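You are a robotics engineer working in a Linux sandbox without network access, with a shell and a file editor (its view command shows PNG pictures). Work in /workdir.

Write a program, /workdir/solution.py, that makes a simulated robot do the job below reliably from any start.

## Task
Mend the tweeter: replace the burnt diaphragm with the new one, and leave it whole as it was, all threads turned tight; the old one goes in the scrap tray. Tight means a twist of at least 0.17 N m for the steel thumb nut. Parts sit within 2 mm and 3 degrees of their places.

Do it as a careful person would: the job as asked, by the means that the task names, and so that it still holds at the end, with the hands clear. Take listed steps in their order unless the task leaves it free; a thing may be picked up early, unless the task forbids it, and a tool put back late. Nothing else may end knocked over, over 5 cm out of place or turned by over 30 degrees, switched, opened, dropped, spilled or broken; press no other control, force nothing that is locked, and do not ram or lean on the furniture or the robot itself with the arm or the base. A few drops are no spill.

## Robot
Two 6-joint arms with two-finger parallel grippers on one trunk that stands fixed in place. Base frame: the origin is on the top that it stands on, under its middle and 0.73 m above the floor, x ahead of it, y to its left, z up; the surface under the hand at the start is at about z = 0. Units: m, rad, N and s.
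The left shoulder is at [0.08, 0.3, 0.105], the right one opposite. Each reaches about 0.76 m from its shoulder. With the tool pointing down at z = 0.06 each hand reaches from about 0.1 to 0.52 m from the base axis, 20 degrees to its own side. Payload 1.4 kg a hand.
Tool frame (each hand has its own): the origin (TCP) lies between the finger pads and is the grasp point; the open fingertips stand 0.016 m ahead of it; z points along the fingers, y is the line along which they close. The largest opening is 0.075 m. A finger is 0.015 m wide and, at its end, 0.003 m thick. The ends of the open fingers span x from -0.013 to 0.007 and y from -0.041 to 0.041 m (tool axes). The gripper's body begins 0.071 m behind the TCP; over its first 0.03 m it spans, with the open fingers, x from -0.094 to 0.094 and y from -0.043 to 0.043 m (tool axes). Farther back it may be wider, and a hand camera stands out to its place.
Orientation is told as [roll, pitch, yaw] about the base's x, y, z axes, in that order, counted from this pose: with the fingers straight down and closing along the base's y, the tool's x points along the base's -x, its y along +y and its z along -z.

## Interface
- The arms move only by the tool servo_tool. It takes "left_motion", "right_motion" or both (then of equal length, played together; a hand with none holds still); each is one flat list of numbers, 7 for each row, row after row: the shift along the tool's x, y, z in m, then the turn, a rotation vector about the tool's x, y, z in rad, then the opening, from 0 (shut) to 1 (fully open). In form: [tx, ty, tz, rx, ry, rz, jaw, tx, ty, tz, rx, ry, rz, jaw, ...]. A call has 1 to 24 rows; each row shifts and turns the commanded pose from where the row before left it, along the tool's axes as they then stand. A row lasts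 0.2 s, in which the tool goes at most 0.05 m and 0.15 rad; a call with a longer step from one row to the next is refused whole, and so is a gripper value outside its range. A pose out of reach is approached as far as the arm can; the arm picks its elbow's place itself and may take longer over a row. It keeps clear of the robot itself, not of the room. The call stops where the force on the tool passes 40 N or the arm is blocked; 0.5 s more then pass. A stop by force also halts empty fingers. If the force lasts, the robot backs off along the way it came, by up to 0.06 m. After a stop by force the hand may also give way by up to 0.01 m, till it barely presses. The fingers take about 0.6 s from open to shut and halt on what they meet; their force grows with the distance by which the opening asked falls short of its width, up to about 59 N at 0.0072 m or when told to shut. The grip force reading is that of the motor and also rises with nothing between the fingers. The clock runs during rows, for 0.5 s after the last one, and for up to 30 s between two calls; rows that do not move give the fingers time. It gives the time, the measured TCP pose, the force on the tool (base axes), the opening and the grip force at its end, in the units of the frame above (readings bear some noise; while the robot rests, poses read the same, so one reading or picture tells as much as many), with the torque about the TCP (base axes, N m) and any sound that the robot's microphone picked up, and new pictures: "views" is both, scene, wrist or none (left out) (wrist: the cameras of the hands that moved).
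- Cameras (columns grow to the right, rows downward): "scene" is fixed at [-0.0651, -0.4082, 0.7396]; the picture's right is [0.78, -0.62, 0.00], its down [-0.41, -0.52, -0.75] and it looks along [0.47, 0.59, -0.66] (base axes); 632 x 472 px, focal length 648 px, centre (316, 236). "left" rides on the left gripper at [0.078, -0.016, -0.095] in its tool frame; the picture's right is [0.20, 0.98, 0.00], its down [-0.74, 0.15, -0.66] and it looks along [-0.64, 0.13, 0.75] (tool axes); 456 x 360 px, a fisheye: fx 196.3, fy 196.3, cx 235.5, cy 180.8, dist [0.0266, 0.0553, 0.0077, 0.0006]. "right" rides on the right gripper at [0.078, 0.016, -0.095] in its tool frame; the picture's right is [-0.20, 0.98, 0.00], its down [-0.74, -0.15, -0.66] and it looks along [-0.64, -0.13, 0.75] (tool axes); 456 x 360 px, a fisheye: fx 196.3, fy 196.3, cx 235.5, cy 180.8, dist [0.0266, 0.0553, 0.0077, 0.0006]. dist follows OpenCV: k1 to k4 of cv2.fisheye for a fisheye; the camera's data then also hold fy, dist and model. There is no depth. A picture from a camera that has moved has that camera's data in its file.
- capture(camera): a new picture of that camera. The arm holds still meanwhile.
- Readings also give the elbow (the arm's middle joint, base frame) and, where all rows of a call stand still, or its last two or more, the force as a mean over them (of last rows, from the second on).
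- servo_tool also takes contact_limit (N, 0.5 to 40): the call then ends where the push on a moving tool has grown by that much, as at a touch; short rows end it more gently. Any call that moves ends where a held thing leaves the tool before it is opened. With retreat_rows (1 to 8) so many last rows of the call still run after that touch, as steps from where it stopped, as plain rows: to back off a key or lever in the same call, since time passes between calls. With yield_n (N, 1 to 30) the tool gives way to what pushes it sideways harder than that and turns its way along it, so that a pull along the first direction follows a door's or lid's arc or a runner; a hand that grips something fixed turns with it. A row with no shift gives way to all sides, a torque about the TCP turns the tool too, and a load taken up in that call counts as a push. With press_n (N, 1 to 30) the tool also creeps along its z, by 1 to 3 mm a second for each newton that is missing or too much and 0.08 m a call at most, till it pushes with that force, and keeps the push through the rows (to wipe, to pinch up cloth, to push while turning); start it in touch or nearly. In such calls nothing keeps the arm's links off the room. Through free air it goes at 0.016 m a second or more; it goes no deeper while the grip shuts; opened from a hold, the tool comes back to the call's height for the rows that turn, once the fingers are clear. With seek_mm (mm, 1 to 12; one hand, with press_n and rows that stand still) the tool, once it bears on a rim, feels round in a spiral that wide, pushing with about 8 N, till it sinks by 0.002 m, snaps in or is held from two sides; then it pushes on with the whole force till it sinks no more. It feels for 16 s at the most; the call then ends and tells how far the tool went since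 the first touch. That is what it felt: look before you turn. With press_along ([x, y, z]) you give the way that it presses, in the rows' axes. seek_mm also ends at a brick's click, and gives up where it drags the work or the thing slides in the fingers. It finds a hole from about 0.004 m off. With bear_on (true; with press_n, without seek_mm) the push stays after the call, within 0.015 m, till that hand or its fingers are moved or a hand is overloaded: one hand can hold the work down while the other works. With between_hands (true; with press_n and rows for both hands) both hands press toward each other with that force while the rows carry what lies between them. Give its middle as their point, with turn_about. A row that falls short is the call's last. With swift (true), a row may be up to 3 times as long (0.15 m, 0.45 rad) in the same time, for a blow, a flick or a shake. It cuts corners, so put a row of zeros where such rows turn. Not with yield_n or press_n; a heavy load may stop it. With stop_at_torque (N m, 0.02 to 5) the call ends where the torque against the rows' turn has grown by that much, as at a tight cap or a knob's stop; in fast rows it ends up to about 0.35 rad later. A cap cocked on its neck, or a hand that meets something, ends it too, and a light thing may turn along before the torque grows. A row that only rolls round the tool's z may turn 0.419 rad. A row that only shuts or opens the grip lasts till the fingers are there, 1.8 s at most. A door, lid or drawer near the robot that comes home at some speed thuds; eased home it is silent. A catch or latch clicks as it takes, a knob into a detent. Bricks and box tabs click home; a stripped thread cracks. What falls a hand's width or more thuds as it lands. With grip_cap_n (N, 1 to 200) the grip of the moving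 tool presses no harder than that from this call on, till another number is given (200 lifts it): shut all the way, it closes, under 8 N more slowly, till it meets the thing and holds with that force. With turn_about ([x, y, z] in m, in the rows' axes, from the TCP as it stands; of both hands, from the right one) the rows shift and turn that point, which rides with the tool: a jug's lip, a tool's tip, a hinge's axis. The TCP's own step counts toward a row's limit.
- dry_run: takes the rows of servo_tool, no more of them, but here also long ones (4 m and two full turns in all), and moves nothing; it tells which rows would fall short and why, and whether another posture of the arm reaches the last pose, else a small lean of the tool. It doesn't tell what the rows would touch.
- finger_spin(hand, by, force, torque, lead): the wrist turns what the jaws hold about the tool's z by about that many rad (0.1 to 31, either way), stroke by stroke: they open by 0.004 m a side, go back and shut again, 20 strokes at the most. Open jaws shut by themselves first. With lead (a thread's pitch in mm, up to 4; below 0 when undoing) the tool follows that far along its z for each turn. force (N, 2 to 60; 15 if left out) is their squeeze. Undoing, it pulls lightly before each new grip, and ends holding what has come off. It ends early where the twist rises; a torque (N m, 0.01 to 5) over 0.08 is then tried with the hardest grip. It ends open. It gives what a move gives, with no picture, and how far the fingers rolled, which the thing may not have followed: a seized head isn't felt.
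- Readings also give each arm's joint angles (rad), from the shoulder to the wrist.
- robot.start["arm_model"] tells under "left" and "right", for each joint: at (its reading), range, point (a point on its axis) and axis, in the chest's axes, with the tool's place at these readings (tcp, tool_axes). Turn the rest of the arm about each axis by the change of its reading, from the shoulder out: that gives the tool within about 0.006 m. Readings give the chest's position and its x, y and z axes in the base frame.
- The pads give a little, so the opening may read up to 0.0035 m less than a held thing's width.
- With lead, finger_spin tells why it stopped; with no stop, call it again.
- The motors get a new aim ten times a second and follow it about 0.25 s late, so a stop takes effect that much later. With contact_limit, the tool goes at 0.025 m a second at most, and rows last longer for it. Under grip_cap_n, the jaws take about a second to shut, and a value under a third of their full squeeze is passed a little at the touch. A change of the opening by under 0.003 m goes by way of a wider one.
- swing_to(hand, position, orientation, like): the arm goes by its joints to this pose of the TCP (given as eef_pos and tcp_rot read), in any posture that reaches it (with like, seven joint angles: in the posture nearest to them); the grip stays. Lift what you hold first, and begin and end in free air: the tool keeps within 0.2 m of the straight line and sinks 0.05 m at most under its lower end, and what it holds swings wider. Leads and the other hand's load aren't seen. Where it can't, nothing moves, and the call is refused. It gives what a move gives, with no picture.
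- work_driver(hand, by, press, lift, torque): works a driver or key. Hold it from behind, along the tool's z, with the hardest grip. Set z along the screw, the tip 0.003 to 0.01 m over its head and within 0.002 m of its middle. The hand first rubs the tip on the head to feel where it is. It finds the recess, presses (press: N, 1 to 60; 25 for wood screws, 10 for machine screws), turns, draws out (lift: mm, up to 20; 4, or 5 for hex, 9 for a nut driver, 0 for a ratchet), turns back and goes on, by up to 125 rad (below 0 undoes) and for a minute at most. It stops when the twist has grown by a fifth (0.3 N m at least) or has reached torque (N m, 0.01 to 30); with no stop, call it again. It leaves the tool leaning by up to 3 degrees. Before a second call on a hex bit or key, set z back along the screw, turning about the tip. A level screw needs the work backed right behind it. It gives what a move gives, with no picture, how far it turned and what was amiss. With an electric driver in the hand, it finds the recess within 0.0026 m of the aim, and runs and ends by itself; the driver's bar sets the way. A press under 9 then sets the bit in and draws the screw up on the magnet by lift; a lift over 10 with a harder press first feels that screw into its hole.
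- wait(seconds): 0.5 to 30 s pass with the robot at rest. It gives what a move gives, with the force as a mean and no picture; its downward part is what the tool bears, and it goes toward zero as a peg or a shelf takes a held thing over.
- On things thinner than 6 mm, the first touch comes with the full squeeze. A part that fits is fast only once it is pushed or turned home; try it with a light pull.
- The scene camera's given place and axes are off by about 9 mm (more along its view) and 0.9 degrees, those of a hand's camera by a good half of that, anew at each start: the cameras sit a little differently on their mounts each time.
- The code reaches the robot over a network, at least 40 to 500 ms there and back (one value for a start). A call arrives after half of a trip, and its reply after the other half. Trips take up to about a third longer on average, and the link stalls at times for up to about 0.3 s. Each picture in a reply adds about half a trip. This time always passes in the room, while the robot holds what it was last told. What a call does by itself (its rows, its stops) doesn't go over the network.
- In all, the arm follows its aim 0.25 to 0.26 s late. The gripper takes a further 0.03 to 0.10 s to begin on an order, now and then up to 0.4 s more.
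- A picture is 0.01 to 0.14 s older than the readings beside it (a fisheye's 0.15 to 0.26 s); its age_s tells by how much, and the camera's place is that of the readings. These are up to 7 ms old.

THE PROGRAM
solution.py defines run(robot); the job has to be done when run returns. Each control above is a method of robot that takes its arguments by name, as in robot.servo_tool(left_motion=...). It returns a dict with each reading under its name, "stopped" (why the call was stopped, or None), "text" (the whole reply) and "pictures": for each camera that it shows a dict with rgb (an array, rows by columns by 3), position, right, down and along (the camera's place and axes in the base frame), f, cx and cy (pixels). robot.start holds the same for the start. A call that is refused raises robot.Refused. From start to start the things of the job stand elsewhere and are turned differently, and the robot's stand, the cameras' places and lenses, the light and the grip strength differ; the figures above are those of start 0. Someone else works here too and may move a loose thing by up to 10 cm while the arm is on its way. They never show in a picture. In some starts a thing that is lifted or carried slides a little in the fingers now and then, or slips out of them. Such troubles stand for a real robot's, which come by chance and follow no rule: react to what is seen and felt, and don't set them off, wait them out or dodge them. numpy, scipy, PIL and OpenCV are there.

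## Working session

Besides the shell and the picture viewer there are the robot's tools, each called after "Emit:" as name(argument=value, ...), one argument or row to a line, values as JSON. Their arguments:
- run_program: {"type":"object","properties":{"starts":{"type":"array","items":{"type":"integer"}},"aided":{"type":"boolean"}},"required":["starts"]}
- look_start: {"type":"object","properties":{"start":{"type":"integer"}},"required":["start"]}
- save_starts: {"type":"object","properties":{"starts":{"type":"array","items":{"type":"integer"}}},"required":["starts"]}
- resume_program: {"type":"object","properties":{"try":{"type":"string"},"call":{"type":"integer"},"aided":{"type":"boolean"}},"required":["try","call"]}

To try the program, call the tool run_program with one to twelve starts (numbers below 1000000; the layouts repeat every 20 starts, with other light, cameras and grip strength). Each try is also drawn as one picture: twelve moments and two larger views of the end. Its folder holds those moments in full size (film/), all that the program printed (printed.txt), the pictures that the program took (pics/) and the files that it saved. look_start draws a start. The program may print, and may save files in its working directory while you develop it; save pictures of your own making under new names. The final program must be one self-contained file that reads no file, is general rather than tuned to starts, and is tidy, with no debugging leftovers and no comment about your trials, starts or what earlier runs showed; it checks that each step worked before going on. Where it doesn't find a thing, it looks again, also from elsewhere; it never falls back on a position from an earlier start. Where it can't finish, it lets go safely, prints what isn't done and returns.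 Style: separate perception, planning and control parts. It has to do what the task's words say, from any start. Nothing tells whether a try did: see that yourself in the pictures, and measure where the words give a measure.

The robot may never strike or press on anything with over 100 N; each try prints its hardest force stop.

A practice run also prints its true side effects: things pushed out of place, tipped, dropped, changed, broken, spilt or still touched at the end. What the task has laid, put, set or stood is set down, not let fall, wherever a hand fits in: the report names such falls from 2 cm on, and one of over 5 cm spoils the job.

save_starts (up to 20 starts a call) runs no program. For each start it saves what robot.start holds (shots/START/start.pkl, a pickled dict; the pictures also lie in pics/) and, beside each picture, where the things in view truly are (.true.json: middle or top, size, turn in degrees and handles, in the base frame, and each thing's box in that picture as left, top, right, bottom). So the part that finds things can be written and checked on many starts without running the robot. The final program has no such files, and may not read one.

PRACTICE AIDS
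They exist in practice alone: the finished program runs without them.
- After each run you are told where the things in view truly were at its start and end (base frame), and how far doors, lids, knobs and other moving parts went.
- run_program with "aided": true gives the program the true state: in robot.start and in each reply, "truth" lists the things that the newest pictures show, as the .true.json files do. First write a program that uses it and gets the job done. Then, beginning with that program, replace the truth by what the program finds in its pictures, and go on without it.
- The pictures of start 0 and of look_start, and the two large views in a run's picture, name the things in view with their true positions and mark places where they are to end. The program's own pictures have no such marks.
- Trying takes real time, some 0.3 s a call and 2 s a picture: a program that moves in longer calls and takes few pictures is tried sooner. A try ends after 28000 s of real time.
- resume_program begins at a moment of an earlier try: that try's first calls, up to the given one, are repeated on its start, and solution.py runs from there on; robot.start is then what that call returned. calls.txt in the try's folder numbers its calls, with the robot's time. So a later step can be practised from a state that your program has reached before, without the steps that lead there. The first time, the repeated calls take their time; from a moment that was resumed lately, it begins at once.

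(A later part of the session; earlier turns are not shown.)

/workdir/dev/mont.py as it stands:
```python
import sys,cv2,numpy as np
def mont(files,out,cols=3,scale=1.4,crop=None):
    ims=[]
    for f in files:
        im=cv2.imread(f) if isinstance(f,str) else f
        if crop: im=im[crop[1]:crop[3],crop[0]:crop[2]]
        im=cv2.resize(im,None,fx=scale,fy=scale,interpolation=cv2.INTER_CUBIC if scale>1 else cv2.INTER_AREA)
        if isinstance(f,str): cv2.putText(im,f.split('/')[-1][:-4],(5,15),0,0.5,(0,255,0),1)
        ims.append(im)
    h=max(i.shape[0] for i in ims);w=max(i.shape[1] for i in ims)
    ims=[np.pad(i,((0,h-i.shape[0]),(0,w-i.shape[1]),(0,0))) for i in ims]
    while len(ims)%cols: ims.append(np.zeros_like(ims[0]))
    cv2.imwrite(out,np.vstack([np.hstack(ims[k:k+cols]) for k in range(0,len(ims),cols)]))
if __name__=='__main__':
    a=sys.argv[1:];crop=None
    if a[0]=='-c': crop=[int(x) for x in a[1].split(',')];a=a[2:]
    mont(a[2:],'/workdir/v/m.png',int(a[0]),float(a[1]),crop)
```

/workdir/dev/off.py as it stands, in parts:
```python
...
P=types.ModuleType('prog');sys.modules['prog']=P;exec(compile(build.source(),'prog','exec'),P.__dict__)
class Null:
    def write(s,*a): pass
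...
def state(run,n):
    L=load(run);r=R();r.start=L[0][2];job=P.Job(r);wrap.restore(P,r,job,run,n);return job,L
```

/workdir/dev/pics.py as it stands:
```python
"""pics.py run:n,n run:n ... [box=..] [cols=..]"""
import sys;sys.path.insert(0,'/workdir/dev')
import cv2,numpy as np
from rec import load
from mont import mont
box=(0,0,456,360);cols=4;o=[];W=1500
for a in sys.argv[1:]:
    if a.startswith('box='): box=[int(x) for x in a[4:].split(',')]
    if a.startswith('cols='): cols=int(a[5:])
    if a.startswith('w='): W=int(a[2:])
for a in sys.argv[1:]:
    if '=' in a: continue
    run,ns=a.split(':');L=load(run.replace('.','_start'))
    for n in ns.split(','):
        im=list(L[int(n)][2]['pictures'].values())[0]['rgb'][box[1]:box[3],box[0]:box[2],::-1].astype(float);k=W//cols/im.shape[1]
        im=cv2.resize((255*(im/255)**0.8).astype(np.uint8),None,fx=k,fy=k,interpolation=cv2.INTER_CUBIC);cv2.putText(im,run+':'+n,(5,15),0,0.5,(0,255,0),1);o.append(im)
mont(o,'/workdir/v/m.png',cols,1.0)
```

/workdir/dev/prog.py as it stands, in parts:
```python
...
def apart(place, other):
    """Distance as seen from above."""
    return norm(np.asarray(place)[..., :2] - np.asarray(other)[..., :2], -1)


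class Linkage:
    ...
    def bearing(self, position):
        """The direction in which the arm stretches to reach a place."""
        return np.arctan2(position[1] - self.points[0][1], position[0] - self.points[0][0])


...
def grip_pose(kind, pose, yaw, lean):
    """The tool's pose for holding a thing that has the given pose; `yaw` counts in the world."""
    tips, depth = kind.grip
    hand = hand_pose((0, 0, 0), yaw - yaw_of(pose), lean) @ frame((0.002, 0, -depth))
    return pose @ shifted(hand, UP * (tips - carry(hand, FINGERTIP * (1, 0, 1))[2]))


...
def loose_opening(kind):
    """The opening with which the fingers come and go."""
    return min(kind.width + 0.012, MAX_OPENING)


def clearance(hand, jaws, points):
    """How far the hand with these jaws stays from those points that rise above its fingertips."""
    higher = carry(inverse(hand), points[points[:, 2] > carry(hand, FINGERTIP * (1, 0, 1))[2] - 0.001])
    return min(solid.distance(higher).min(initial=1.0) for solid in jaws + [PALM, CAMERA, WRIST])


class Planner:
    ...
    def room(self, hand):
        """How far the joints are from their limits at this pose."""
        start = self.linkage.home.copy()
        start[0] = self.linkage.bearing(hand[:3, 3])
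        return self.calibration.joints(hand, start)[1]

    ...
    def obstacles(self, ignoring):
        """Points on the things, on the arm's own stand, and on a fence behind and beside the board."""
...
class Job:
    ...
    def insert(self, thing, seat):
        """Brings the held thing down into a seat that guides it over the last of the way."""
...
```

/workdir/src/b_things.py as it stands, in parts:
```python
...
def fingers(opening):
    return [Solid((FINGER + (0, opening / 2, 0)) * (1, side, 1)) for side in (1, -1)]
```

```bash
cd /workdir && for f in ed wrap off views t_ident2 zoom drops stub; do echo "#### $f"; cat dev/$f.py; done; ls dev runs | head -80
```

```text
#### ed
A,B,C,D,E,F=['/workdir/src/'+n for n in ('a_geometry.py','b_things.py','c_perception.py','d_planning.py','e_control.py','f_job.py')]
def sub(path,a,b):
    s=open(path).read();assert s.count(a)==1,(path,a[:80],s.count(a));open(path,'w').write(s.replace(a,b))
def func(path,name,new,indent=''):
    """replaces the def/class of that name (up to the next blank line followed by same-or-less indent)"""
    import re
    s=open(path).read();m=list(re.finditer(r'^'+indent+r'(def|class) '+name+r'\b',s,re.M));assert len(m)==1,(name,len(m));i=m[0].start()
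    e=re.search(r'\n\n+(?= {0,%d}\S)'%len(indent),s[i:]);j=i+e.start() if e else len(s.rstrip('\n'))
    open(path,'w').write(s[:i]+new.strip('\n')+s[j:])
def meth(path,name,new): func(path,name,new,'    ')
#### wrap
"""Development only: runs the built program with logging, and compares its beliefs with the truth."""
import sys,os,time,traceback,types,pickle
import numpy as np
from rec import Rec
NAMES={'thumb nut':'steel thumb nut','damper cap':'yellow damper cap','magnet':'horn tweeter magnet'}
def f(a,k=1000,n=1): return ' '.join(f'{x*k:.{n}f}' for x in np.ravel(a))
def go(robot,source=None,resume=None,hook=None):
    P=types.ModuleType('prog');sys.modules['prog']=P;src=source or open('/workdir/dev/prog.py').read();open('prog_used.py','w').write(src);exec(compile(src,'prog_used.py','exec'),P.__dict__)
    r=Rec(robot,resume);S=open('sum.txt','w',buffering=1);J=[None];clock=[0]
    def say(*a): print(*a,file=S);r.say('   >',*a)
    def W():
        s=J[0].scene;m=r.truth['horn tweeter magnet'][0]
        return P.upright(*s.magnet.foot[:2],0,P.yaw_of(s.board))@P.inverse(P.upright(*m['centre'][:2],0))
    def err(t,pose=None):
        T=r.truth.get(NAMES.get(t.kind.name,t.kind.name))
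        if not T or 'horn tweeter magnet' not in r.truth: return ''
        pose=t.pose if pose is None else pose;w=W();c=P.carry(P.inverse(w),P.carry(pose,P.UP*t.kind.height/2));x=min(T,key=lambda x:np.linalg.norm(x['centre']-c))
        o=f"e[{f(c-x['centre'])}] z{x['foot_top_z'][0]*1000:.0f}"+(f" TILT{x['tilt']}" if x['tilt']>1 else '')
        if t.kind is P.COVER: o+=' dy%.1f'%np.degrees(P.wrap(P.yaw_of(P.inverse(w)@pose)-np.radians(x['yaw']+90),2*np.pi/3))
        if t.kind is P.NUT and abs(x['foot_top_z'][0]-0.078)<0.006: o+=' yaw%.0f'%x['yaw']
        return o
    def after(cls,name,fn):
        old=getattr(cls,name)
        def new(self,*a,**k):
            res=old(self,*a,**k);fn(self,res,*a,**k);return res
        setattr(cls,name,new)
    def before(cls,name,fn):
        old=getattr(cls,name)
        def new(self,*a,**k):
            fn(self,*a,**k);return old(self,*a,**k)
        new.__name__=name
        setattr(cls,name,new)
    after(P.Job,'__init__',lambda s,res,*a:J.__setitem__(0,s))
    def noted(s,res,reply): clock[0]=reply['clock']
    after(P.Arm,'note',noted)
    def played(s,res,*a,**k):
        z=s.pose[:3,2];r.say('     at',f(s.pose[:3,3]),'yaw %.2f'%P.hand_yaw(s.pose),'lag',f(P.gap(s.aim,s.pose)[:3]),err(s.load) if s.load else '')
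        if res and 'torque' not in res: say(f'#{r.n} STOP',res[:150])
    after(P.Arm,'play',played)
    B=open('beliefs.pkl','wb')
    def looked(s,v,**k):
        sc=s.scene;pickle.dump(dict(n=r.n,cam=v.pose,mount=v.mount,opening=v.opening,truth=dict(r.truth),board=sc.board,magnet=sc.magnet.pose,lost=[t.lost for t in sc.things],
            things=[(t.kind.name,t.pose,'arm' if t.carrier is s.arm else 'magnet' if t.carrier is sc.magnet else 'tray' if t.carrier else None) for t in sc.things]),B);B.flush()
        r.say(f'     look #{r.n} b{v.board_support[0]}/{v.board_support[1]} t{v.tweeter_support[0]}/{v.tweeter_support[1]}')
        if v.tweeter_support[1]>20 and v.tweeter_support[0]<0.6*v.tweeter_support[1] or v.board_support[1]>20 and v.board_support[0]<0.6*v.board_support[1]: say(f'#{r.n} WEAK b{v.board_support[0]}/{v.board_support[1]} t{v.tweeter_support[0]}/{v.tweeter_support[1]}')
    after(P.Job,'look',looked)
    last=[0];ofit=P.fit
    def fit(*a,**k):
        res=ofit(*a,**k);last[0]=max(last[0],res[1]);return res
    P.fit=fit
    after(P.Scene,'match_nut',lambda s,res,*a,**k:last.__setitem__(0,max(last[0],res[1])))
    def sup(v=None):
        x=last[0];last[0]=0;return '%.2f'%x
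    after(P.Scene,'locate',lambda s,res,v,t,*a,**k:say(f'#{r.n} loc',t.kind.name.split()[-1][:5],sup(v),'NONE '+err(t) if res is None else f"d[{f((res-t.pose)[:2,3])}] "+err(t,res)+(' axis '+f(res[:3,2],1,2) if res[2,2]<0.99 else '')))
    after(P.Scene,'in_hand',lambda s,res,v,t,*a,**k:say(f'#{r.n} held',sup(v),'NONE '+err(t) if res is None else f"d[{f(P.gap(res,t.pose)[:3])}|{f(P.gap(res,t.pose)[3:],57.3)}] "+err(t,res)))
    after(P.Scene,'gauge',lambda s,res,v,t,h:say(f'#{r.n} gauge',sup(),'NONE' if res is None else f"d[{f((res-t.pose)[:3,3])}] "+err(t,res)))
    after(P.Scene,'find',lambda s,res,v,t,j:say(f'#{r.n} found',t.kind.name,f(t.middle,1000,0),sup(),err(t)) if res else None)
    after(P.Scene,'identify',lambda s,res,v,t:say(f'#{r.n} ident',t.kind.name,'guess',f(t.foot,1000,0),sup(),'NONE '+err(t) if res is None else 'axis '+f(res[:3,2],1,2)+' '+err(t,res)))
    after(P.Planner,'closeups',lambda s,res,t:None if res else say(f'#{r.n} no closeups',f(t.foot,1000,0)))
    after(P.Job,'sits',lambda s,res,t,*a:say(f'#{r.n} sits',res,err(t)))
    def surveyed(s,res):
        c=s.scene.calibration;say('survey board',f(s.scene.board[:2,3]),f(P.yaw_of(s.scene.board),57.3),'studs',f(np.array(s.scene.stud_turns)-P.yaw_of(s.scene.board),57.3),'magnet',f(P.carry(P.inverse(s.scene.board),s.scene.magnet.foot)[:2]),'mount',f(c.state[c.MOUNT]))
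    after(P.Job,'survey',surveyed)
    for name in ('put_aside','scrap','put_in','screw_on'):
        before(P.Job,name,lambda s,t,*a,name=name:say(f'== #{r.n} t{clock[0]:.0f} {name} {t.kind.name} at',f(t.foot,1000,0)))
    after(P.Job,'take',lambda s,res,t:say(f'#{r.n} taken o{s.arm.opening} g{s.arm.grip_force} yaw%.2f'%P.hand_yaw(s.arm.pose),err(t)))
    after(P.Job,'press',lambda s,res,*a,**k:say(f'#{r.n} press',f(P.gap(s.arm.pose,a[0])[:3]),err(s.arm.load) if s.arm.load else ''))
    after(P.Job,'insert',lambda s,res,t,*a,**k:say(f'#{r.n} inserted',err(t)))
    after(P.Job,'unscrew',lambda s,res,t:say(f'#{r.n} off g{s.arm.grip_force}',err(t)))
    def stroked(s,res,nut,*a,**k):
        (say if 'stop_at_torque' in k else r.say)(f'#{r.n} stroke g{s.arm.grip_force:.0f} T{s.arm.torque}',(res or '')[:18],err(nut))
    after(P.Job,'stroke',stroked)
    def printed(*a):
        print(*a);e=sys.exc_info()[1]
        say(f'!! #{r.n}',*a,'' if e is None or isinstance(e,P.Trouble) else 'CRASH '+' | '.join(l.strip() for l in traceback.format_exc().split('\n') if 'prog_used' in l)[-400:]+repr(e))
    P.print=printed
    def dump(s,*a):
        sc=s.scene;c=sc.calibration
        pickle.dump(dict(n=r.n,state=c.state,cov=c.covariance,board=sc.board,magnet=sc.magnet.pose,done=[t in s.done for t in sc.things],turns=sc.stud_turns,command=s.arm.command,asked=s.arm.asked,
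            things=[(t.kind.name,t.local,None if t.carrier is None else 'magnet' if t.carrier is sc.magnet else 'tray' if t.carrier is sc.tray else 'arm',getattr(t,'lost',False)) for t in sc.things]),open(f'state{r.n}.pkl','wb'))
    before(P.Job,'next_step',dump);P.dump=dump
    if hasattr(P.Job,'wiggle'): after(P.Job,'wiggle',lambda s,res:say(f'#{r.n} wiggle',f(s.arm.load.foot[2]),err(s.arm.load)))
    if hasattr(P.Arm,'descend'): after(P.Arm,'descend',lambda s,res,T,h:say(f'#{r.n} descend',f(s.pose[:3,3]-T[:3,3]),err(s.load)) if s.load else None)
    if hook: hook(P,r,say,err)
    t0=time.process_time()
    try: P.run(r)
    except Exception: say('CRASH',' | '.join(l.strip() for l in traceback.format_exc().split('\n') if 'prog_used' in l or 'solution' in l or l[:1] not in ' T')[-500:],repr(sys.exc_info()[1]))
    say(f'END #{r.n} t{clock[0]:.0f} cpu{time.process_time()-t0:.0f}')

def restore(P,r,job,run,n):
    """Gives a fresh job the beliefs that an earlier try had after call n."""
    from rec import load
    D=pickle.load(open(f'/workdir/runs/{run}/state{n}.pkl','rb'));L=load(run)[:n+1];sc=job.scene;c=sc.calibration;a=job.arm
    for nm,kw,rep in L[1:]: pickle.dump((nm,kw,rep),r.f);r.note(rep)
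    r.n=n;r.old=[];c.state,c.covariance=D['state'],D['cov'];sc.board=D['board'];sc.magnet=P.Thing(P.MAGNET,D['magnet']);sc.stud_turns=D['turns']
    a.note([x[2] for x in L if 'left_opening' in x[2]][-1]);a.command,a.asked=D['command'],D['asked']
    K={k.name:k for k in (P.COVER,P.CAP,P.BURNT,P.NUT,P.NEW,P.TRAY)}
    for name,local,carrier,lost in D['things']:
        t=sc.add(K[name],local);t.carrier=carrier;t.lost=lost
        if carrier=='arm': a.load=t
        if t.kind is P.TRAY: sc.tray=t
    T=sc.things;job.parts=[T[2],T[6],T[1],T[0]]+T[3:6];job.done={t for t,d in zip(T,D.get('done',[])) if d}
    for t in sc.things: t.carrier={None:None,'magnet':sc.magnet,'arm':a,'tray':sc.tray}[t.carrier]
#### off
"""offline access to a saved state: P,job=state('012_start10',199)"""
import sys,types,pickle;sys.path.insert(0,'/workdir/dev')
import numpy as np,build,wrap
from rec import load
np.set_printoptions(precision=3,suppress=True,linewidth=170)
P=types.ModuleType('prog');sys.modules['prog']=P;exec(compile(build.source(),'prog','exec'),P.__dict__)
class Null:
    def write(s,*a): pass
class R:
    f=Null()
    def note(s,r): pass
def state(run,n):
    L=load(run);r=R();r.start=L[0][2];job=P.Job(r);wrap.restore(P,r,job,run,n);return job,L
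#### views
"""views('014_start42') -> list of looks; scene(d) -> (view, Scene) with the beliefs of that moment"""
import sys,os,glob;sys.path.insert(0,'/workdir/dev')
from off import *
K={k.name:k for k in (P.COVER,P.CAP,P.BURNT,P.NUT,P.NEW,P.TRAY)}
def views(run):
    f=f'/workdir/v/views_{run}.pkl'
    if os.path.exists(f): return pickle.load(open(f,'rb'))
    L=load(run);D=[];g=open(f'/workdir/runs/{run}/beliefs.pkl','rb')
    while True:
        try: d=pickle.load(g)
        except EOFError: return D
        d['pic']=L[d['n']][2]['pictures']['left'];d['run']=run;D.append(d)
def runs(*pats): return [r.split('/')[-1] for p in pats for r in sorted(glob.glob('/workdir/runs/'+p))]
def scene(d):
    v=P.View(d['pic'],d['opening'],d['mount']);v.pose=d['cam'];s=P.Scene(None);s.board=d['board'];s.magnet=P.Thing(P.MAGNET,d['magnet']);arm=types.SimpleNamespace(pose=v.tool)
    for i,(n,p,c) in enumerate(d['things']):
        t=s.add(K[n],p,{'arm':arm,'magnet':s.magnet}.get(c));t.lost=d.get('lost',[False]*9)[i];t.held=c=='arm'
        if t.kind is P.TRAY: s.tray=t
    return v,s
def truth(d,name):
    m=d['truth']['horn tweeter magnet'][0];W=P.upright(*d['magnet'][:2,3],0,P.yaw_of(d['board']))@P.inverse(P.upright(*m['centre'][:2],0))
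    return [(P.carry(W,np.array(t['centre'])),t) for t in d['truth'][wrap.NAMES.get(name,name)]]
def at(run,n): return [d for d in views(run) if d['n']==n][0]
#### t_ident2
"""re-runs every identify of the given runs offline"""
from views import *
import re,time
def cases(run):
    for l in open(f'/workdir/runs/{run}/sum.txt'):
        m=re.match(r'#(\d+) ident (.*) guess (\S+) (\S+) (\S+)',l)
        if m: yield int(m[1]),m[2],np.array([float(x) for x in m.groups()[2:]])/1000,l
def main(pats,kinds):
  for run in runs(*pats):
    V=None
    for n,name,g,l in cases(run):
        if not any(k in name for k in kinds): continue
        V=V or views(run);i=[d['n'] for d in V].index(n);(v0,_),(v1,s)=scene(V[i-1]),scene(V[i]);t0=time.time()
        p=s.identify([v0,v1],P.Thing(K[name],P.upright(*g)))
        c=g if p is None else P.Thing(K[name],p).middle
        tc,x=min(truth(V[i],name),key=lambda t:P.norm(t[0]-c))
        print(run[-2:],n,name,'true tilt',x['tilt'],'NONE d%.0f'%(1000*P.apart(tc,c)) if p is None else 'tilt %.0f e%s'%(np.degrees(np.arccos(np.clip(p[2,2],-1,1))),((c-tc)*1000).round(1)),'%.1fs'%(time.time()-t0))
if __name__=='__main__': main(sys.argv[1].split(','),sys.argv[2].split(','))
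#### zoom
"""zoom.py 017.95:new:207,209 ... -> v/m.png, crops round the true place of a thing"""
from views import *
import cv2
N={'new':'new diaphragm','cap':'damper cap','cover':'rear cover','burnt':'burnt diaphragm','nut':'thumb nut'}
T=[];cols=6;S=280
for a in sys.argv[1:]:
    if a.startswith('cols='): cols=int(a[5:]);continue
    run,k,ns=a.split(':');V=views(run.replace('.','_start'))
    for n in ns.split(','):
        d=[d for d in V if d['n']==int(n)][0];v,s=scene(d);c,x=min(truth(d,N[k]),key=lambda t:P.norm(t[0]-v.tool[:3,3]))
        px=v.project(c);h=1.5*K[N[k]].radius*v.focal/P.norm(c-v.eye)*(1.5 if k=='nut' else 1);z=S/2/h
        im=cv2.warpAffine(d['pic']['rgb'],np.float32([[z,0,S/2-z*px[0]],[0,z,S/2-z*px[1]]]),(S,S),flags=cv2.INTER_CUBIC)
        if k=='cover': im=(255*(im/255)**0.6).astype(np.uint8)
        cv2.putText(im,f"{run}:{n} t{x['tilt']}",(2,14),0,0.5,(0,255,0));T.append(im)
T+=[T[0]*0]*(-len(T)%cols);cv2.imwrite('/workdir/v/m.png',np.vstack([np.hstack(T[i:i+cols]) for i in range(0,len(T),cols)])[...,::-1])
#### drops
"""Development only: lets things fall on purpose on their way, to try the recoveries.
plan(start) -> {carry: count}; carries: 0-2 nuts off, 3 cover, 4 cap, 5 burnt, 6 new, 7 cap, 8 cover, 9-11 nuts on"""
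import os,numpy as np,wrap
from wrap import f
def make(plan,limit=2000,stop=lambda st:12,share=(0.15,0.95)):
  def hook(P,r,say,err):
    st=int(os.getcwd().split('start')[-1]);rng=np.random.default_rng(st);left=dict(plan(st));cur=[None];armed=[None]
    on_=P.Job.next_step
    def next_step(s):
        due=on_(s);cur[0]=None
        if due:
            step,t=due;i=s.parts.index(t) if t in s.parts else None;n=step.__name__
            if n=='put_aside' and t.carrier is s.scene.magnet and s.parts[0] not in s.done: cur[0]={6:0,5:1,4:2,3:3,2:4}[i]
            elif n in ('scrap','put_in','screw_on'): cur[0]=5+i
            if cur[0] is not None and cur[0]>=stop(st): say('ENOUGH');raise SystemExit
        return due
    P.Job.next_step=next_step
    ot=P.Job.travel;op=P.Arm.play;on=P.Arm.note
    def note(s,rep):
        on(s,rep)
        if rep.get('clock',0)>limit: say('TIME UP');raise SystemExit
    P.Arm.note=note
    def travel(s,goal,opening=None):
        if s.arm.load and left.get(cur[0],0)>0:
            left[cur[0]]-=1;armed[0]=s.scene.magnet.foot
        return ot(s,goal,opening)
    P.Job.travel=travel
    def play(s,steps,**k):
        if armed[0] is None: return op(s,steps,**k)
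        m,armed[0]=armed[0],None;t=s.load;feet=np.array([(p@t.local)[:3,3] for p,o in steps if p is not None])
        way=P.apart(feet,feet[0]);i=int(np.argmax(way>=rng.uniform(*share)*way.max()));w=min(t.kind.width+0.008,0.075);shut=steps[0][1]
        op(s,steps[:i]+[(p,w) for p,o in steps[i:i+2]]+[(None,w)]*6+[(None,shut-0.004)]*2)
        old=[x['centre'] for x in r.truth[wrap.NAMES.get(t.kind.name,t.kind.name)]]
        r.capture(camera='scene');T=max(r.truth[wrap.NAMES.get(t.kind.name,t.kind.name)],key=lambda x:min(P.norm(np.subtract(x['centre'],o)) for o in old))
        say(f'@{r.n} DROP',t.kind.name,'from d%.0f z%.0f'%(P.apart(feet[i],m)*1000,feet[i][2]*1000),'to',f(np.subtract(T['centre'],r.truth['horn tweeter magnet'][0]['centre'])[:2],1000,0),'z%.0f'%(T['centre'][2]*1000),'tilt',T['tilt'])
    P.Arm.play=play
    run=P.run
    def guarded(robot):
        try: run(robot)
        except SystemExit: pass
    P.run=guarded
  return hook
#### stub
import sys; sys.path.insert(0,'/workdir/dev'); import wrap
def run(robot): wrap.go(robot)
dev:
__pycache__
audit.py
base.py
build.py
core1.py
crop.py
ctl1.py
ctl2.py
drops.py
ed.py
exp008.py
exp011.py
exp013.py
fake.py
fakex.py
jl.py
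kin.py
lag.py
mont.py
moved.py
nutset.py
nuttest.py
off.py
pic.py
pics.py
poses.pkl
prog.py
rec.py
replay.py
sq.py
stub.py
study1.py
study2.py
study3.py
study4.py
study5.py
sv.py
t1.py
t2.py
t3.py
t4.py
t_bore.py
t_brown.py
t_burnt.py
t_cov.py
t_ident.py
t_ident2.py
t_nut3.py
t_nut4.py
t_nut5.py
t_so.py
tq.py
views.py
viewset.py
vis0.py
wrap.py
zoom.py

runs:
002_start0
003_start0
003_start1
003_start5
004_start0
005_start0
006_start0
006_start1
006_start13
006_start5
007_start0
007_start2
007_start3
007_start6
008_start0
009_start10
009_start11
009_start12
009_start14
009_start15
```

```bash
cd /workdir && grep -n -A28 "^@.*DROP thumb" runs/017_start93/sum.txt | tail -42 | cut -c1-170; ls runs/017_start93/state*.pkl | tr '\n' ' ' | sed 's#runs/017_start93/##g'
```

```text
178-#399 loc nut 0.88 d[-0.1 -0.0] e[0.5 0.5 -0.6] z11
179-#403 loc nut 0.91 d[0.3 0.4] e[0.9 0.9 -0.6] z11
180-#408 loc nut 0.88 d[1.3 0.0] e[1.2 0.9 -0.6] z12
181-#409 taken o0.0237 g26.7 yaw0.01 e[1.2 -0.5 -1.0] z22
182-#411 held 0.25 d[0.0 0.2 0.2|-0.1 -0.1 -0.0] e[-0.4 0.1 -0.3] z109
183-#413 held 0.25 d[0.1 0.4 0.2|-0.4 -0.3 -0.0] e[0.0 -0.3 -0.5] z100
184-#417 descend 0.1 -0.1 0.9 e[0.0 -0.2 0.1] z81 yaw106
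185-#418 inserted e[-0.0 -0.1 -0.1] z81 yaw106
186-#419 gauge 0.82 d[0.3 -0.2 -0.1] e[0.3 -0.1 -0.8] z81 yaw106
187-#434 stroke g54 T-0.15 stopped in row 17  e[-0.0 -0.1 -0.6] z76 yaw76
188-#436 stroke g54 T-0.17 stopped in row 3 ( e[-0.0 -0.1 -0.6] z76 yaw72
189-#439 gauge 0.89 d[0.4 0.9 0.0] e[0.4 0.9 -0.6] z76 yaw72
--
201:@452 DROP thumb nut from d58 z124 to 43 0 z89 tilt 0
202-!! #452 thumb nut: it slipped from the fingers 
203-#458 ident thumb nut guess 315 32 11 0.37 axis 0.00 0.00 1.00 e[0.6 0.5 -0.6] z11
204-== #458 t1004 screw_on thumb nut at 313 39 11
205-#460 WEAK b87/88 t46/77
206-#460 loc nut 0.61 d[0.1 0.1] e[0.8 0.6 -0.6] z11
207-#462 WEAK b84/88 t45/77
208-#462 loc nut 0.56 d[-0.2 0.1] e[0.6 0.7 -0.6] z11
209-#463 STOP stopped in row 7 (left hand): the force on the tool passed its limit at 40 N (the readings are from after the stop); the commanded pose is now the mea
210-!! #463 thumb nut: the arm was stopped on its way 
211-#465 WEAK b88/89 t43/85
212-#469 ident thumb nut guess 317 29 11 0.83 axis -0.15 -0.99 0.00 e[1.6 1.7 -0.7] z11
213-== #469 t1034 put_aside thumb nut at 316 52 23
214-#471 WEAK b65/72 t36/78
215-#471 loc nut 0.83 d[-0.7 -3.4] e[0.8 -1.7 -0.7] z11 axis -0.15 -0.99 0.00
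216-#473 WEAK b41/67 t34/80
217-#473 loc nut 0.77 d[-0.0 1.1] e[-0.2 -0.3 -0.7] z11 axis -0.15 -0.99 0.00
218-#474 STOP stopped in row 5 (left hand): the force on the tool passed its limit at 42 N (the readings are from after the stop); the commanded pose is now the mea
219-!! #474 thumb nut: the arm was stopped on its way 
220-#476 WEAK b62/69 t31/80
221-#480 ident thumb nut guess 423 80 76 0.28 NONE e[-1.4 31.5 -0.6] z76 yaw72
222-#484 ident thumb nut guess 312 23 11 0.43 axis 0.00 0.00 1.00 e[-0.5 0.7 -0.6] z11
223-== #484 t1099 screw_on thumb nut at 313 39 11
224-#486 loc nut 0.56 d[0.1 0.1] e[-0.4 0.9 -0.6] z11
225-#488 WEAK b87/88 t39/77
226-#488 loc nut 0.55 d[-0.2 0.0] e[-0.6 0.9 -0.6] z11
227-#489 STOP stopped in row 7 (left hand): the force on the tool passed its limit at 40 N (the readings are from after the stop); the commanded pose is now the mea
228-!! #489 thumb nut: the arm was stopped on its way 
229-#491 WEAK b89/89 t44/82
state108.pkl state130.pkl state147.pkl state166.pkl state17.pkl state191.pkl state216.pkl state22.pkl state230.pkl state235.pkl state25.pkl state252.pkl state255.pkl state260.pkl state277.pkl state279.pkl state305.pkl state333.pkl state347.pkl state356.pkl state370.pkl state375.pkl state390.pkl state395.pkl state439.pkl state453.pkl state458.pkl state464.pkl state469.pkl state475.pkl state484.pkl state490.pkl state495.pkl state501.pkl state506.pkl state513.pkl state518.pkl state520.pkl state525.pkl state54.pkl state80.pkl 
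```

```bash
cd /workdir && cat > /tmp/a.py <<'E'
import sys;sys.path.insert(0,'/workdir/dev')
from off import *
job,L=state('017_start93',458);pl=job.planner;sc=job.scene
nut=[t for t in sc.things if t.kind is P.NUT and t.carrier is None and P.apart(t.foot,(0.313,0.039))<0.01][0]
print(sc.magnet.foot,nut.foot,P.apart(sc.magnet.foot,nut.foot),pl.linkage.bearing(nut.foot),np.arctan2(*(sc.magnet.foot-nut.foot)[1::-1]))
pts=pl.obstacles(nut);jaws=P.fingers(P.loose_opening(P.NUT))
leans=(-0.7,-0.4,-0.1,0.22,0.45,0.6,0.8)
print('yaw  ',leans)
b=pl.linkage.bearing(nut.foot)
for yaw in b+np.arange(-10,11)*np.pi/12:
    print('%5.2f'%yaw,' '.join('%5.1f/%5.2f'%(1000*P.clearance(h,jaws,pts),pl.room(h)) for h in [P.grip_pose(P.NUT,nut.pose,yaw,l) for l in leans]))
print(pl.linkage.limits)
E
python3 /tmp/a.py; python3 dev/pics.py 017.93:455,457,460,462,467,469 cols=3 w=1400
```

```text
[0.381 0.048 0.011] [0.313 0.039 0.011] 0.06888593121581515 -0.8002191662779665 0.13610475772752245
yaw   (-0.7, -0.4, -0.1, 0.22, 0.45, 0.6, 0.8)
-3.42  -2.7/-0.04  -2.7/-0.04  -1.8/-0.04  -9.6/-0.04 -11.4/-0.04 -11.4/-0.04 -11.7/-0.04
-3.16  -2.5/-0.05  -0.2/-0.05   3.0/-0.05  -9.6/-0.04 -16.2/-0.04 -12.2/-0.04 -14.0/-0.04
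-2.89  -2.1/-0.06   0.3/-0.05   3.5/-0.05  -2.6/-0.05 -11.3/-0.04 -11.1/-0.04 -13.0/-0.04
-2.63  -3.0/-0.06  -2.2/-0.06  -1.2/-0.05  -8.7/-0.05 -10.0/-0.05 -10.0/-0.07 -10.9/-0.06
-2.37  -2.8/-0.07  -3.0/-0.06  -5.3/-0.05 -11.4/-0.05 -11.4/-0.05 -10.7/-0.05 -11.8/-0.04
-2.11  -4.2/ 0.14  -6.2/ 0.32  -9.9/ 0.45 -10.9/ 0.54 -10.9/ 0.59 -10.0/ 0.59 -12.4/ 0.47
-1.85  -7.3/-0.00  -8.5/ 0.19 -11.7/ 0.40 -11.0/ 0.60  -9.0/ 0.73  -8.5/ 0.81  -7.6/ 0.73
-1.59 -10.4/-0.00 -12.2/ 0.09 -12.2/ 0.37  -9.6/ 0.65  -6.7/ 0.85  -4.3/ 0.84  -9.1/ 0.69
-1.32 -13.8/-0.01 -10.2/ 0.01 -11.4/ 0.34  -5.9/ 0.68  -5.5/ 0.90  -9.0/ 0.76 -12.1/ 0.57
-1.06 -23.7/-0.01 -11.0/-0.00  -8.8/ 0.32  -7.2/ 0.71 -11.4/ 0.87 -11.9/ 0.71 -11.9/ 0.51
-0.80 -33.3/-0.01 -17.2/-0.00 -12.0/ 0.32 -10.4/ 0.71 -11.6/ 0.87 -11.4/ 0.70 -10.3/ 0.49
-0.54 -42.9/-0.01 -20.8/-0.00 -12.8/ 0.33 -11.1/ 0.70 -10.1/ 0.88  -9.3/ 0.72  -8.5/ 0.52
-0.28 -46.5/-0.01 -36.3/ 0.02 -13.4/ 0.34 -11.4/ 0.68 -10.3/ 0.91  -9.1/ 0.77  -7.4/ 0.60
-0.01 -49.9/-0.00 -35.4/ 0.11 -12.3/ 0.37 -10.3/ 0.64  -8.3/ 0.83  -8.3/ 0.86  -3.8/ 0.72
 0.25 -49.2/-0.00 -36.1/ 0.21 -11.7/ 0.41 -10.6/ 0.59  -9.8/ 0.70  -7.8/ 0.77  -2.3/ 0.73
 0.51 -46.8/ 0.17 -32.6/ 0.34 -14.6/ 0.45 -10.0/ 0.53 -10.0/ 0.56 -10.0/ 0.52  -6.8/ 0.40
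 0.77 -44.3/ 0.40 -21.5/ 0.48 -12.4/ 0.50 -11.4/ 0.44 -11.0/ 0.31 -10.1/ 0.21  -8.6/ 0.06
 1.03 -35.4/ 0.64 -18.2/ 0.49 -11.1/ 0.34 -10.9/ 0.17 -10.9/ 0.04 -10.9/-0.00 -10.7/-0.00
 1.29 -25.0/ 0.30 -13.9/ 0.19  -6.9/ 0.07  -5.5/-0.00 -11.7/-0.01 -11.7/-0.01 -11.7/-0.01
 1.56 -15.5/-0.00 -10.2/-0.00 -12.6/-0.01  -4.1/-0.01  -6.7/-0.01  -9.4/-0.01 -12.2/-0.02
 1.82 -10.4/-0.01 -12.1/-0.01 -11.8/-0.01  -9.9/-0.02  -6.4/-0.02  -6.9/-0.02  -8.8/-0.02
[[-2.583  3.019]
 [-1.536  2.059]
 [ 0.5    3.054]
 [-1.536  1.536]
 [ 0.035  3.107]
 [-2.059  2.059]]Traceback (most recent call last):
  File "/workdir/dev/pics.py", line 15, in <module>
    im=list(L[int(n)][2]['pictures'].values())[0]['rgb'][box[1]:box[3],box[0]:box[2],::-1].astype(float);k=W//cols/im.shape[1]
       ~~~~~~~~~~~~~~~~~~~~~~~~~~~~~~~~~~~~~~~^^^
IndexError: list index out of range
```

View /workdir/v/m.png

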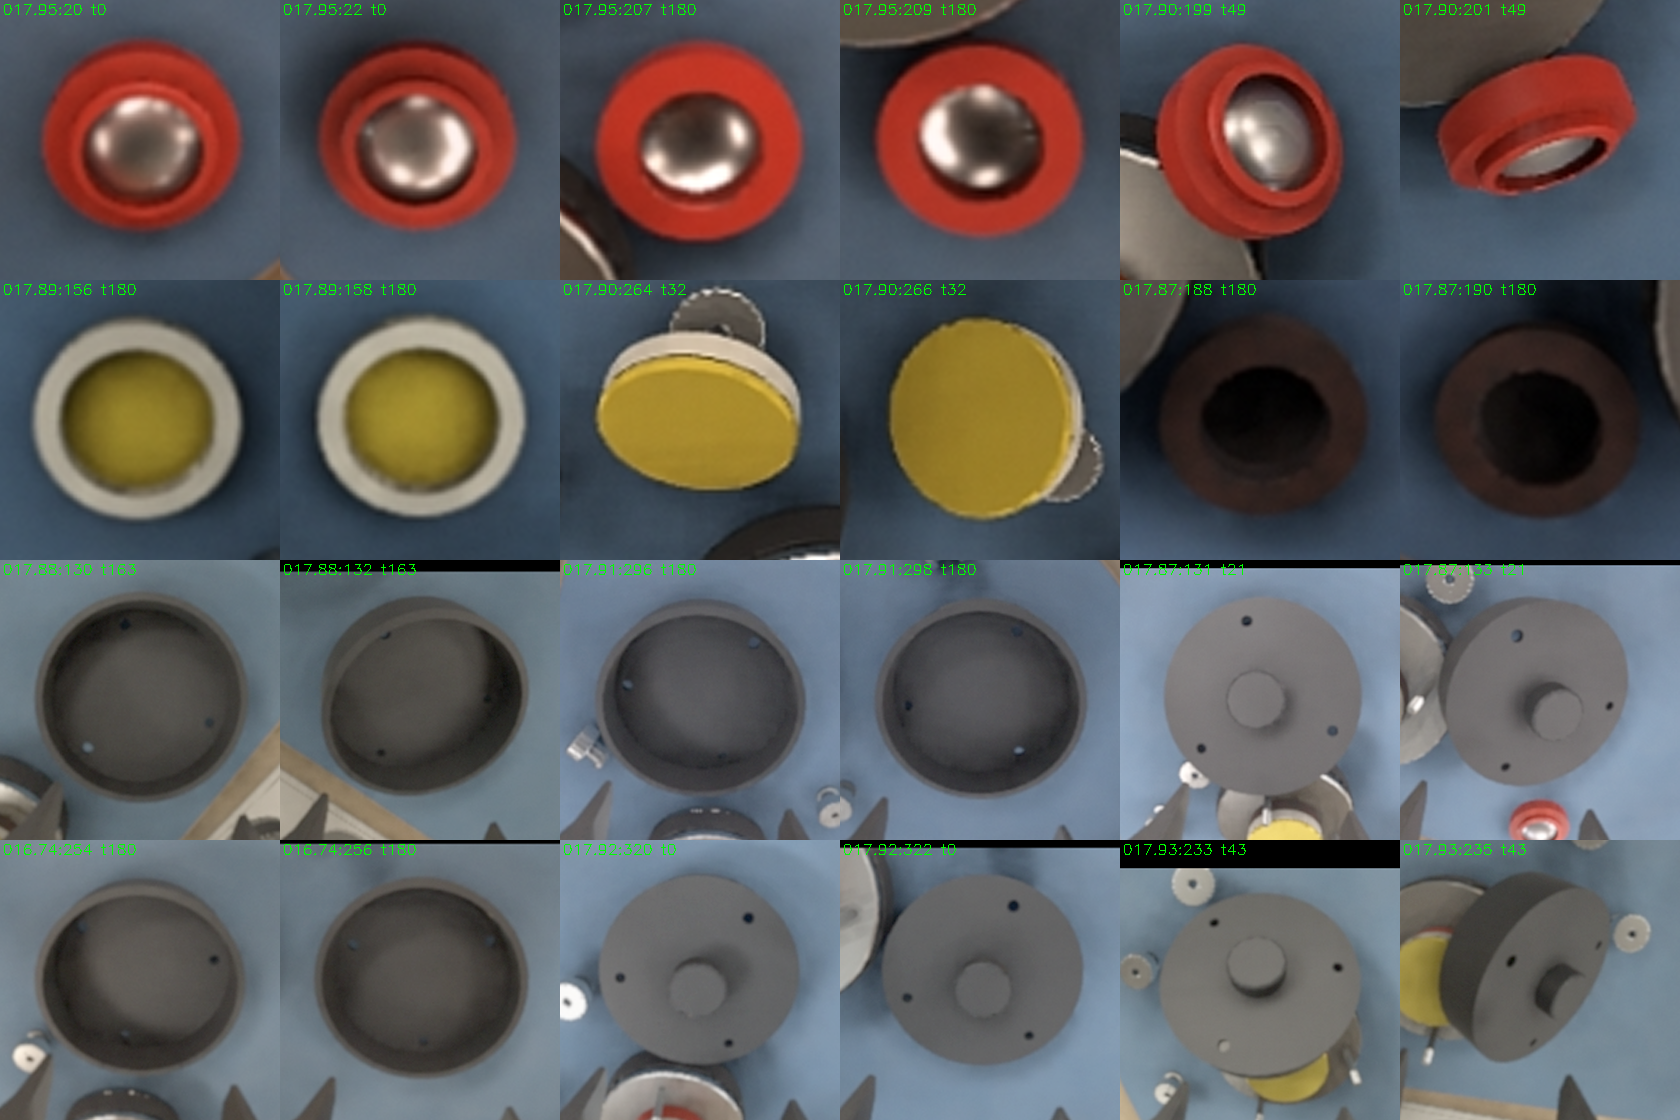

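```bash
cd /workdir && cat dev/pics.py && python3 - <<'E'
s=open('/workdir/dev/pics.py').read()
s=s.replace("im=list(L[int(n)][2]['pictures']","n=min((i for i in range(len(L)) if L[i][2].get('pictures')),key=lambda i:abs(i-int(n)-0.1));im=list(L[int(n)][2]['pictures']")
open('/workdir/dev/pics.py','w').write(s)
E
rm -f v/m.png; python3 dev/pics.py 017.93:456,458,460,462,467,469 cols=3 w=1300
```

```text
"""pics.py run:n,n run:n ... [box=..] [cols=..]"""
import sys;sys.path.insert(0,'/workdir/dev')
import cv2,numpy as np
from rec import load
from mont import mont
box=(0,0,456,360);cols=4;o=[];W=1500
for a in sys.argv[1:]:
    if a.startswith('box='): box=[int(x) for x in a[4:].split(',')]
    if a.startswith('cols='): cols=int(a[5:])
    if a.startswith('w='): W=int(a[2:])
for a in sys.argv[1:]:
    if '=' in a: continue
    run,ns=a.split(':');L=load(run.replace('.','_start'))
    for n in ns.split(','):
        im=list(L[int(n)][2]['pictures'].values())[0]['rgb'][box[1]:box[3],box[0]:box[2],::-1].astype(float);k=W//cols/im.shape[1]
        im=cv2.resize((255*(im/255)**0.8).astype(np.uint8),None,fx=k,fy=k,interpolation=cv2.INTER_CUBIC);cv2.putText(im,run+':'+n,(5,15),0,0.5,(0,255,0),1);o.append(im)
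mont(o,'/workdir/v/m.png',cols,1.0)Traceback (most recent call last):
  File "/workdir/dev/pics.py", line 16, in <module>
    im=cv2.resize((255*(im/255)**0.8).astype(np.uint8),None,fx=k,fy=k,interpolation=cv2.INTER_CUBIC);cv2.putText(im,run+':'+n,(5,15),0,0.5,(0,255,0),1);o.append(im)
                                                                                                                    ~~~~~~~^~
TypeError: can only concatenate str (not "int") to str
```

View /workdir/v/m.png

```text
The path /workdir/v/m.png does not exist. Please provide a valid path.
```

```bash
cd /workdir && sed -i "s/run+':'+n,/f'{run}:{n}',/" dev/pics.py && python3 dev/pics.py 017.93:456,458,460,462,467,469 cols=3 w=1300
```

```text
(no output)
```

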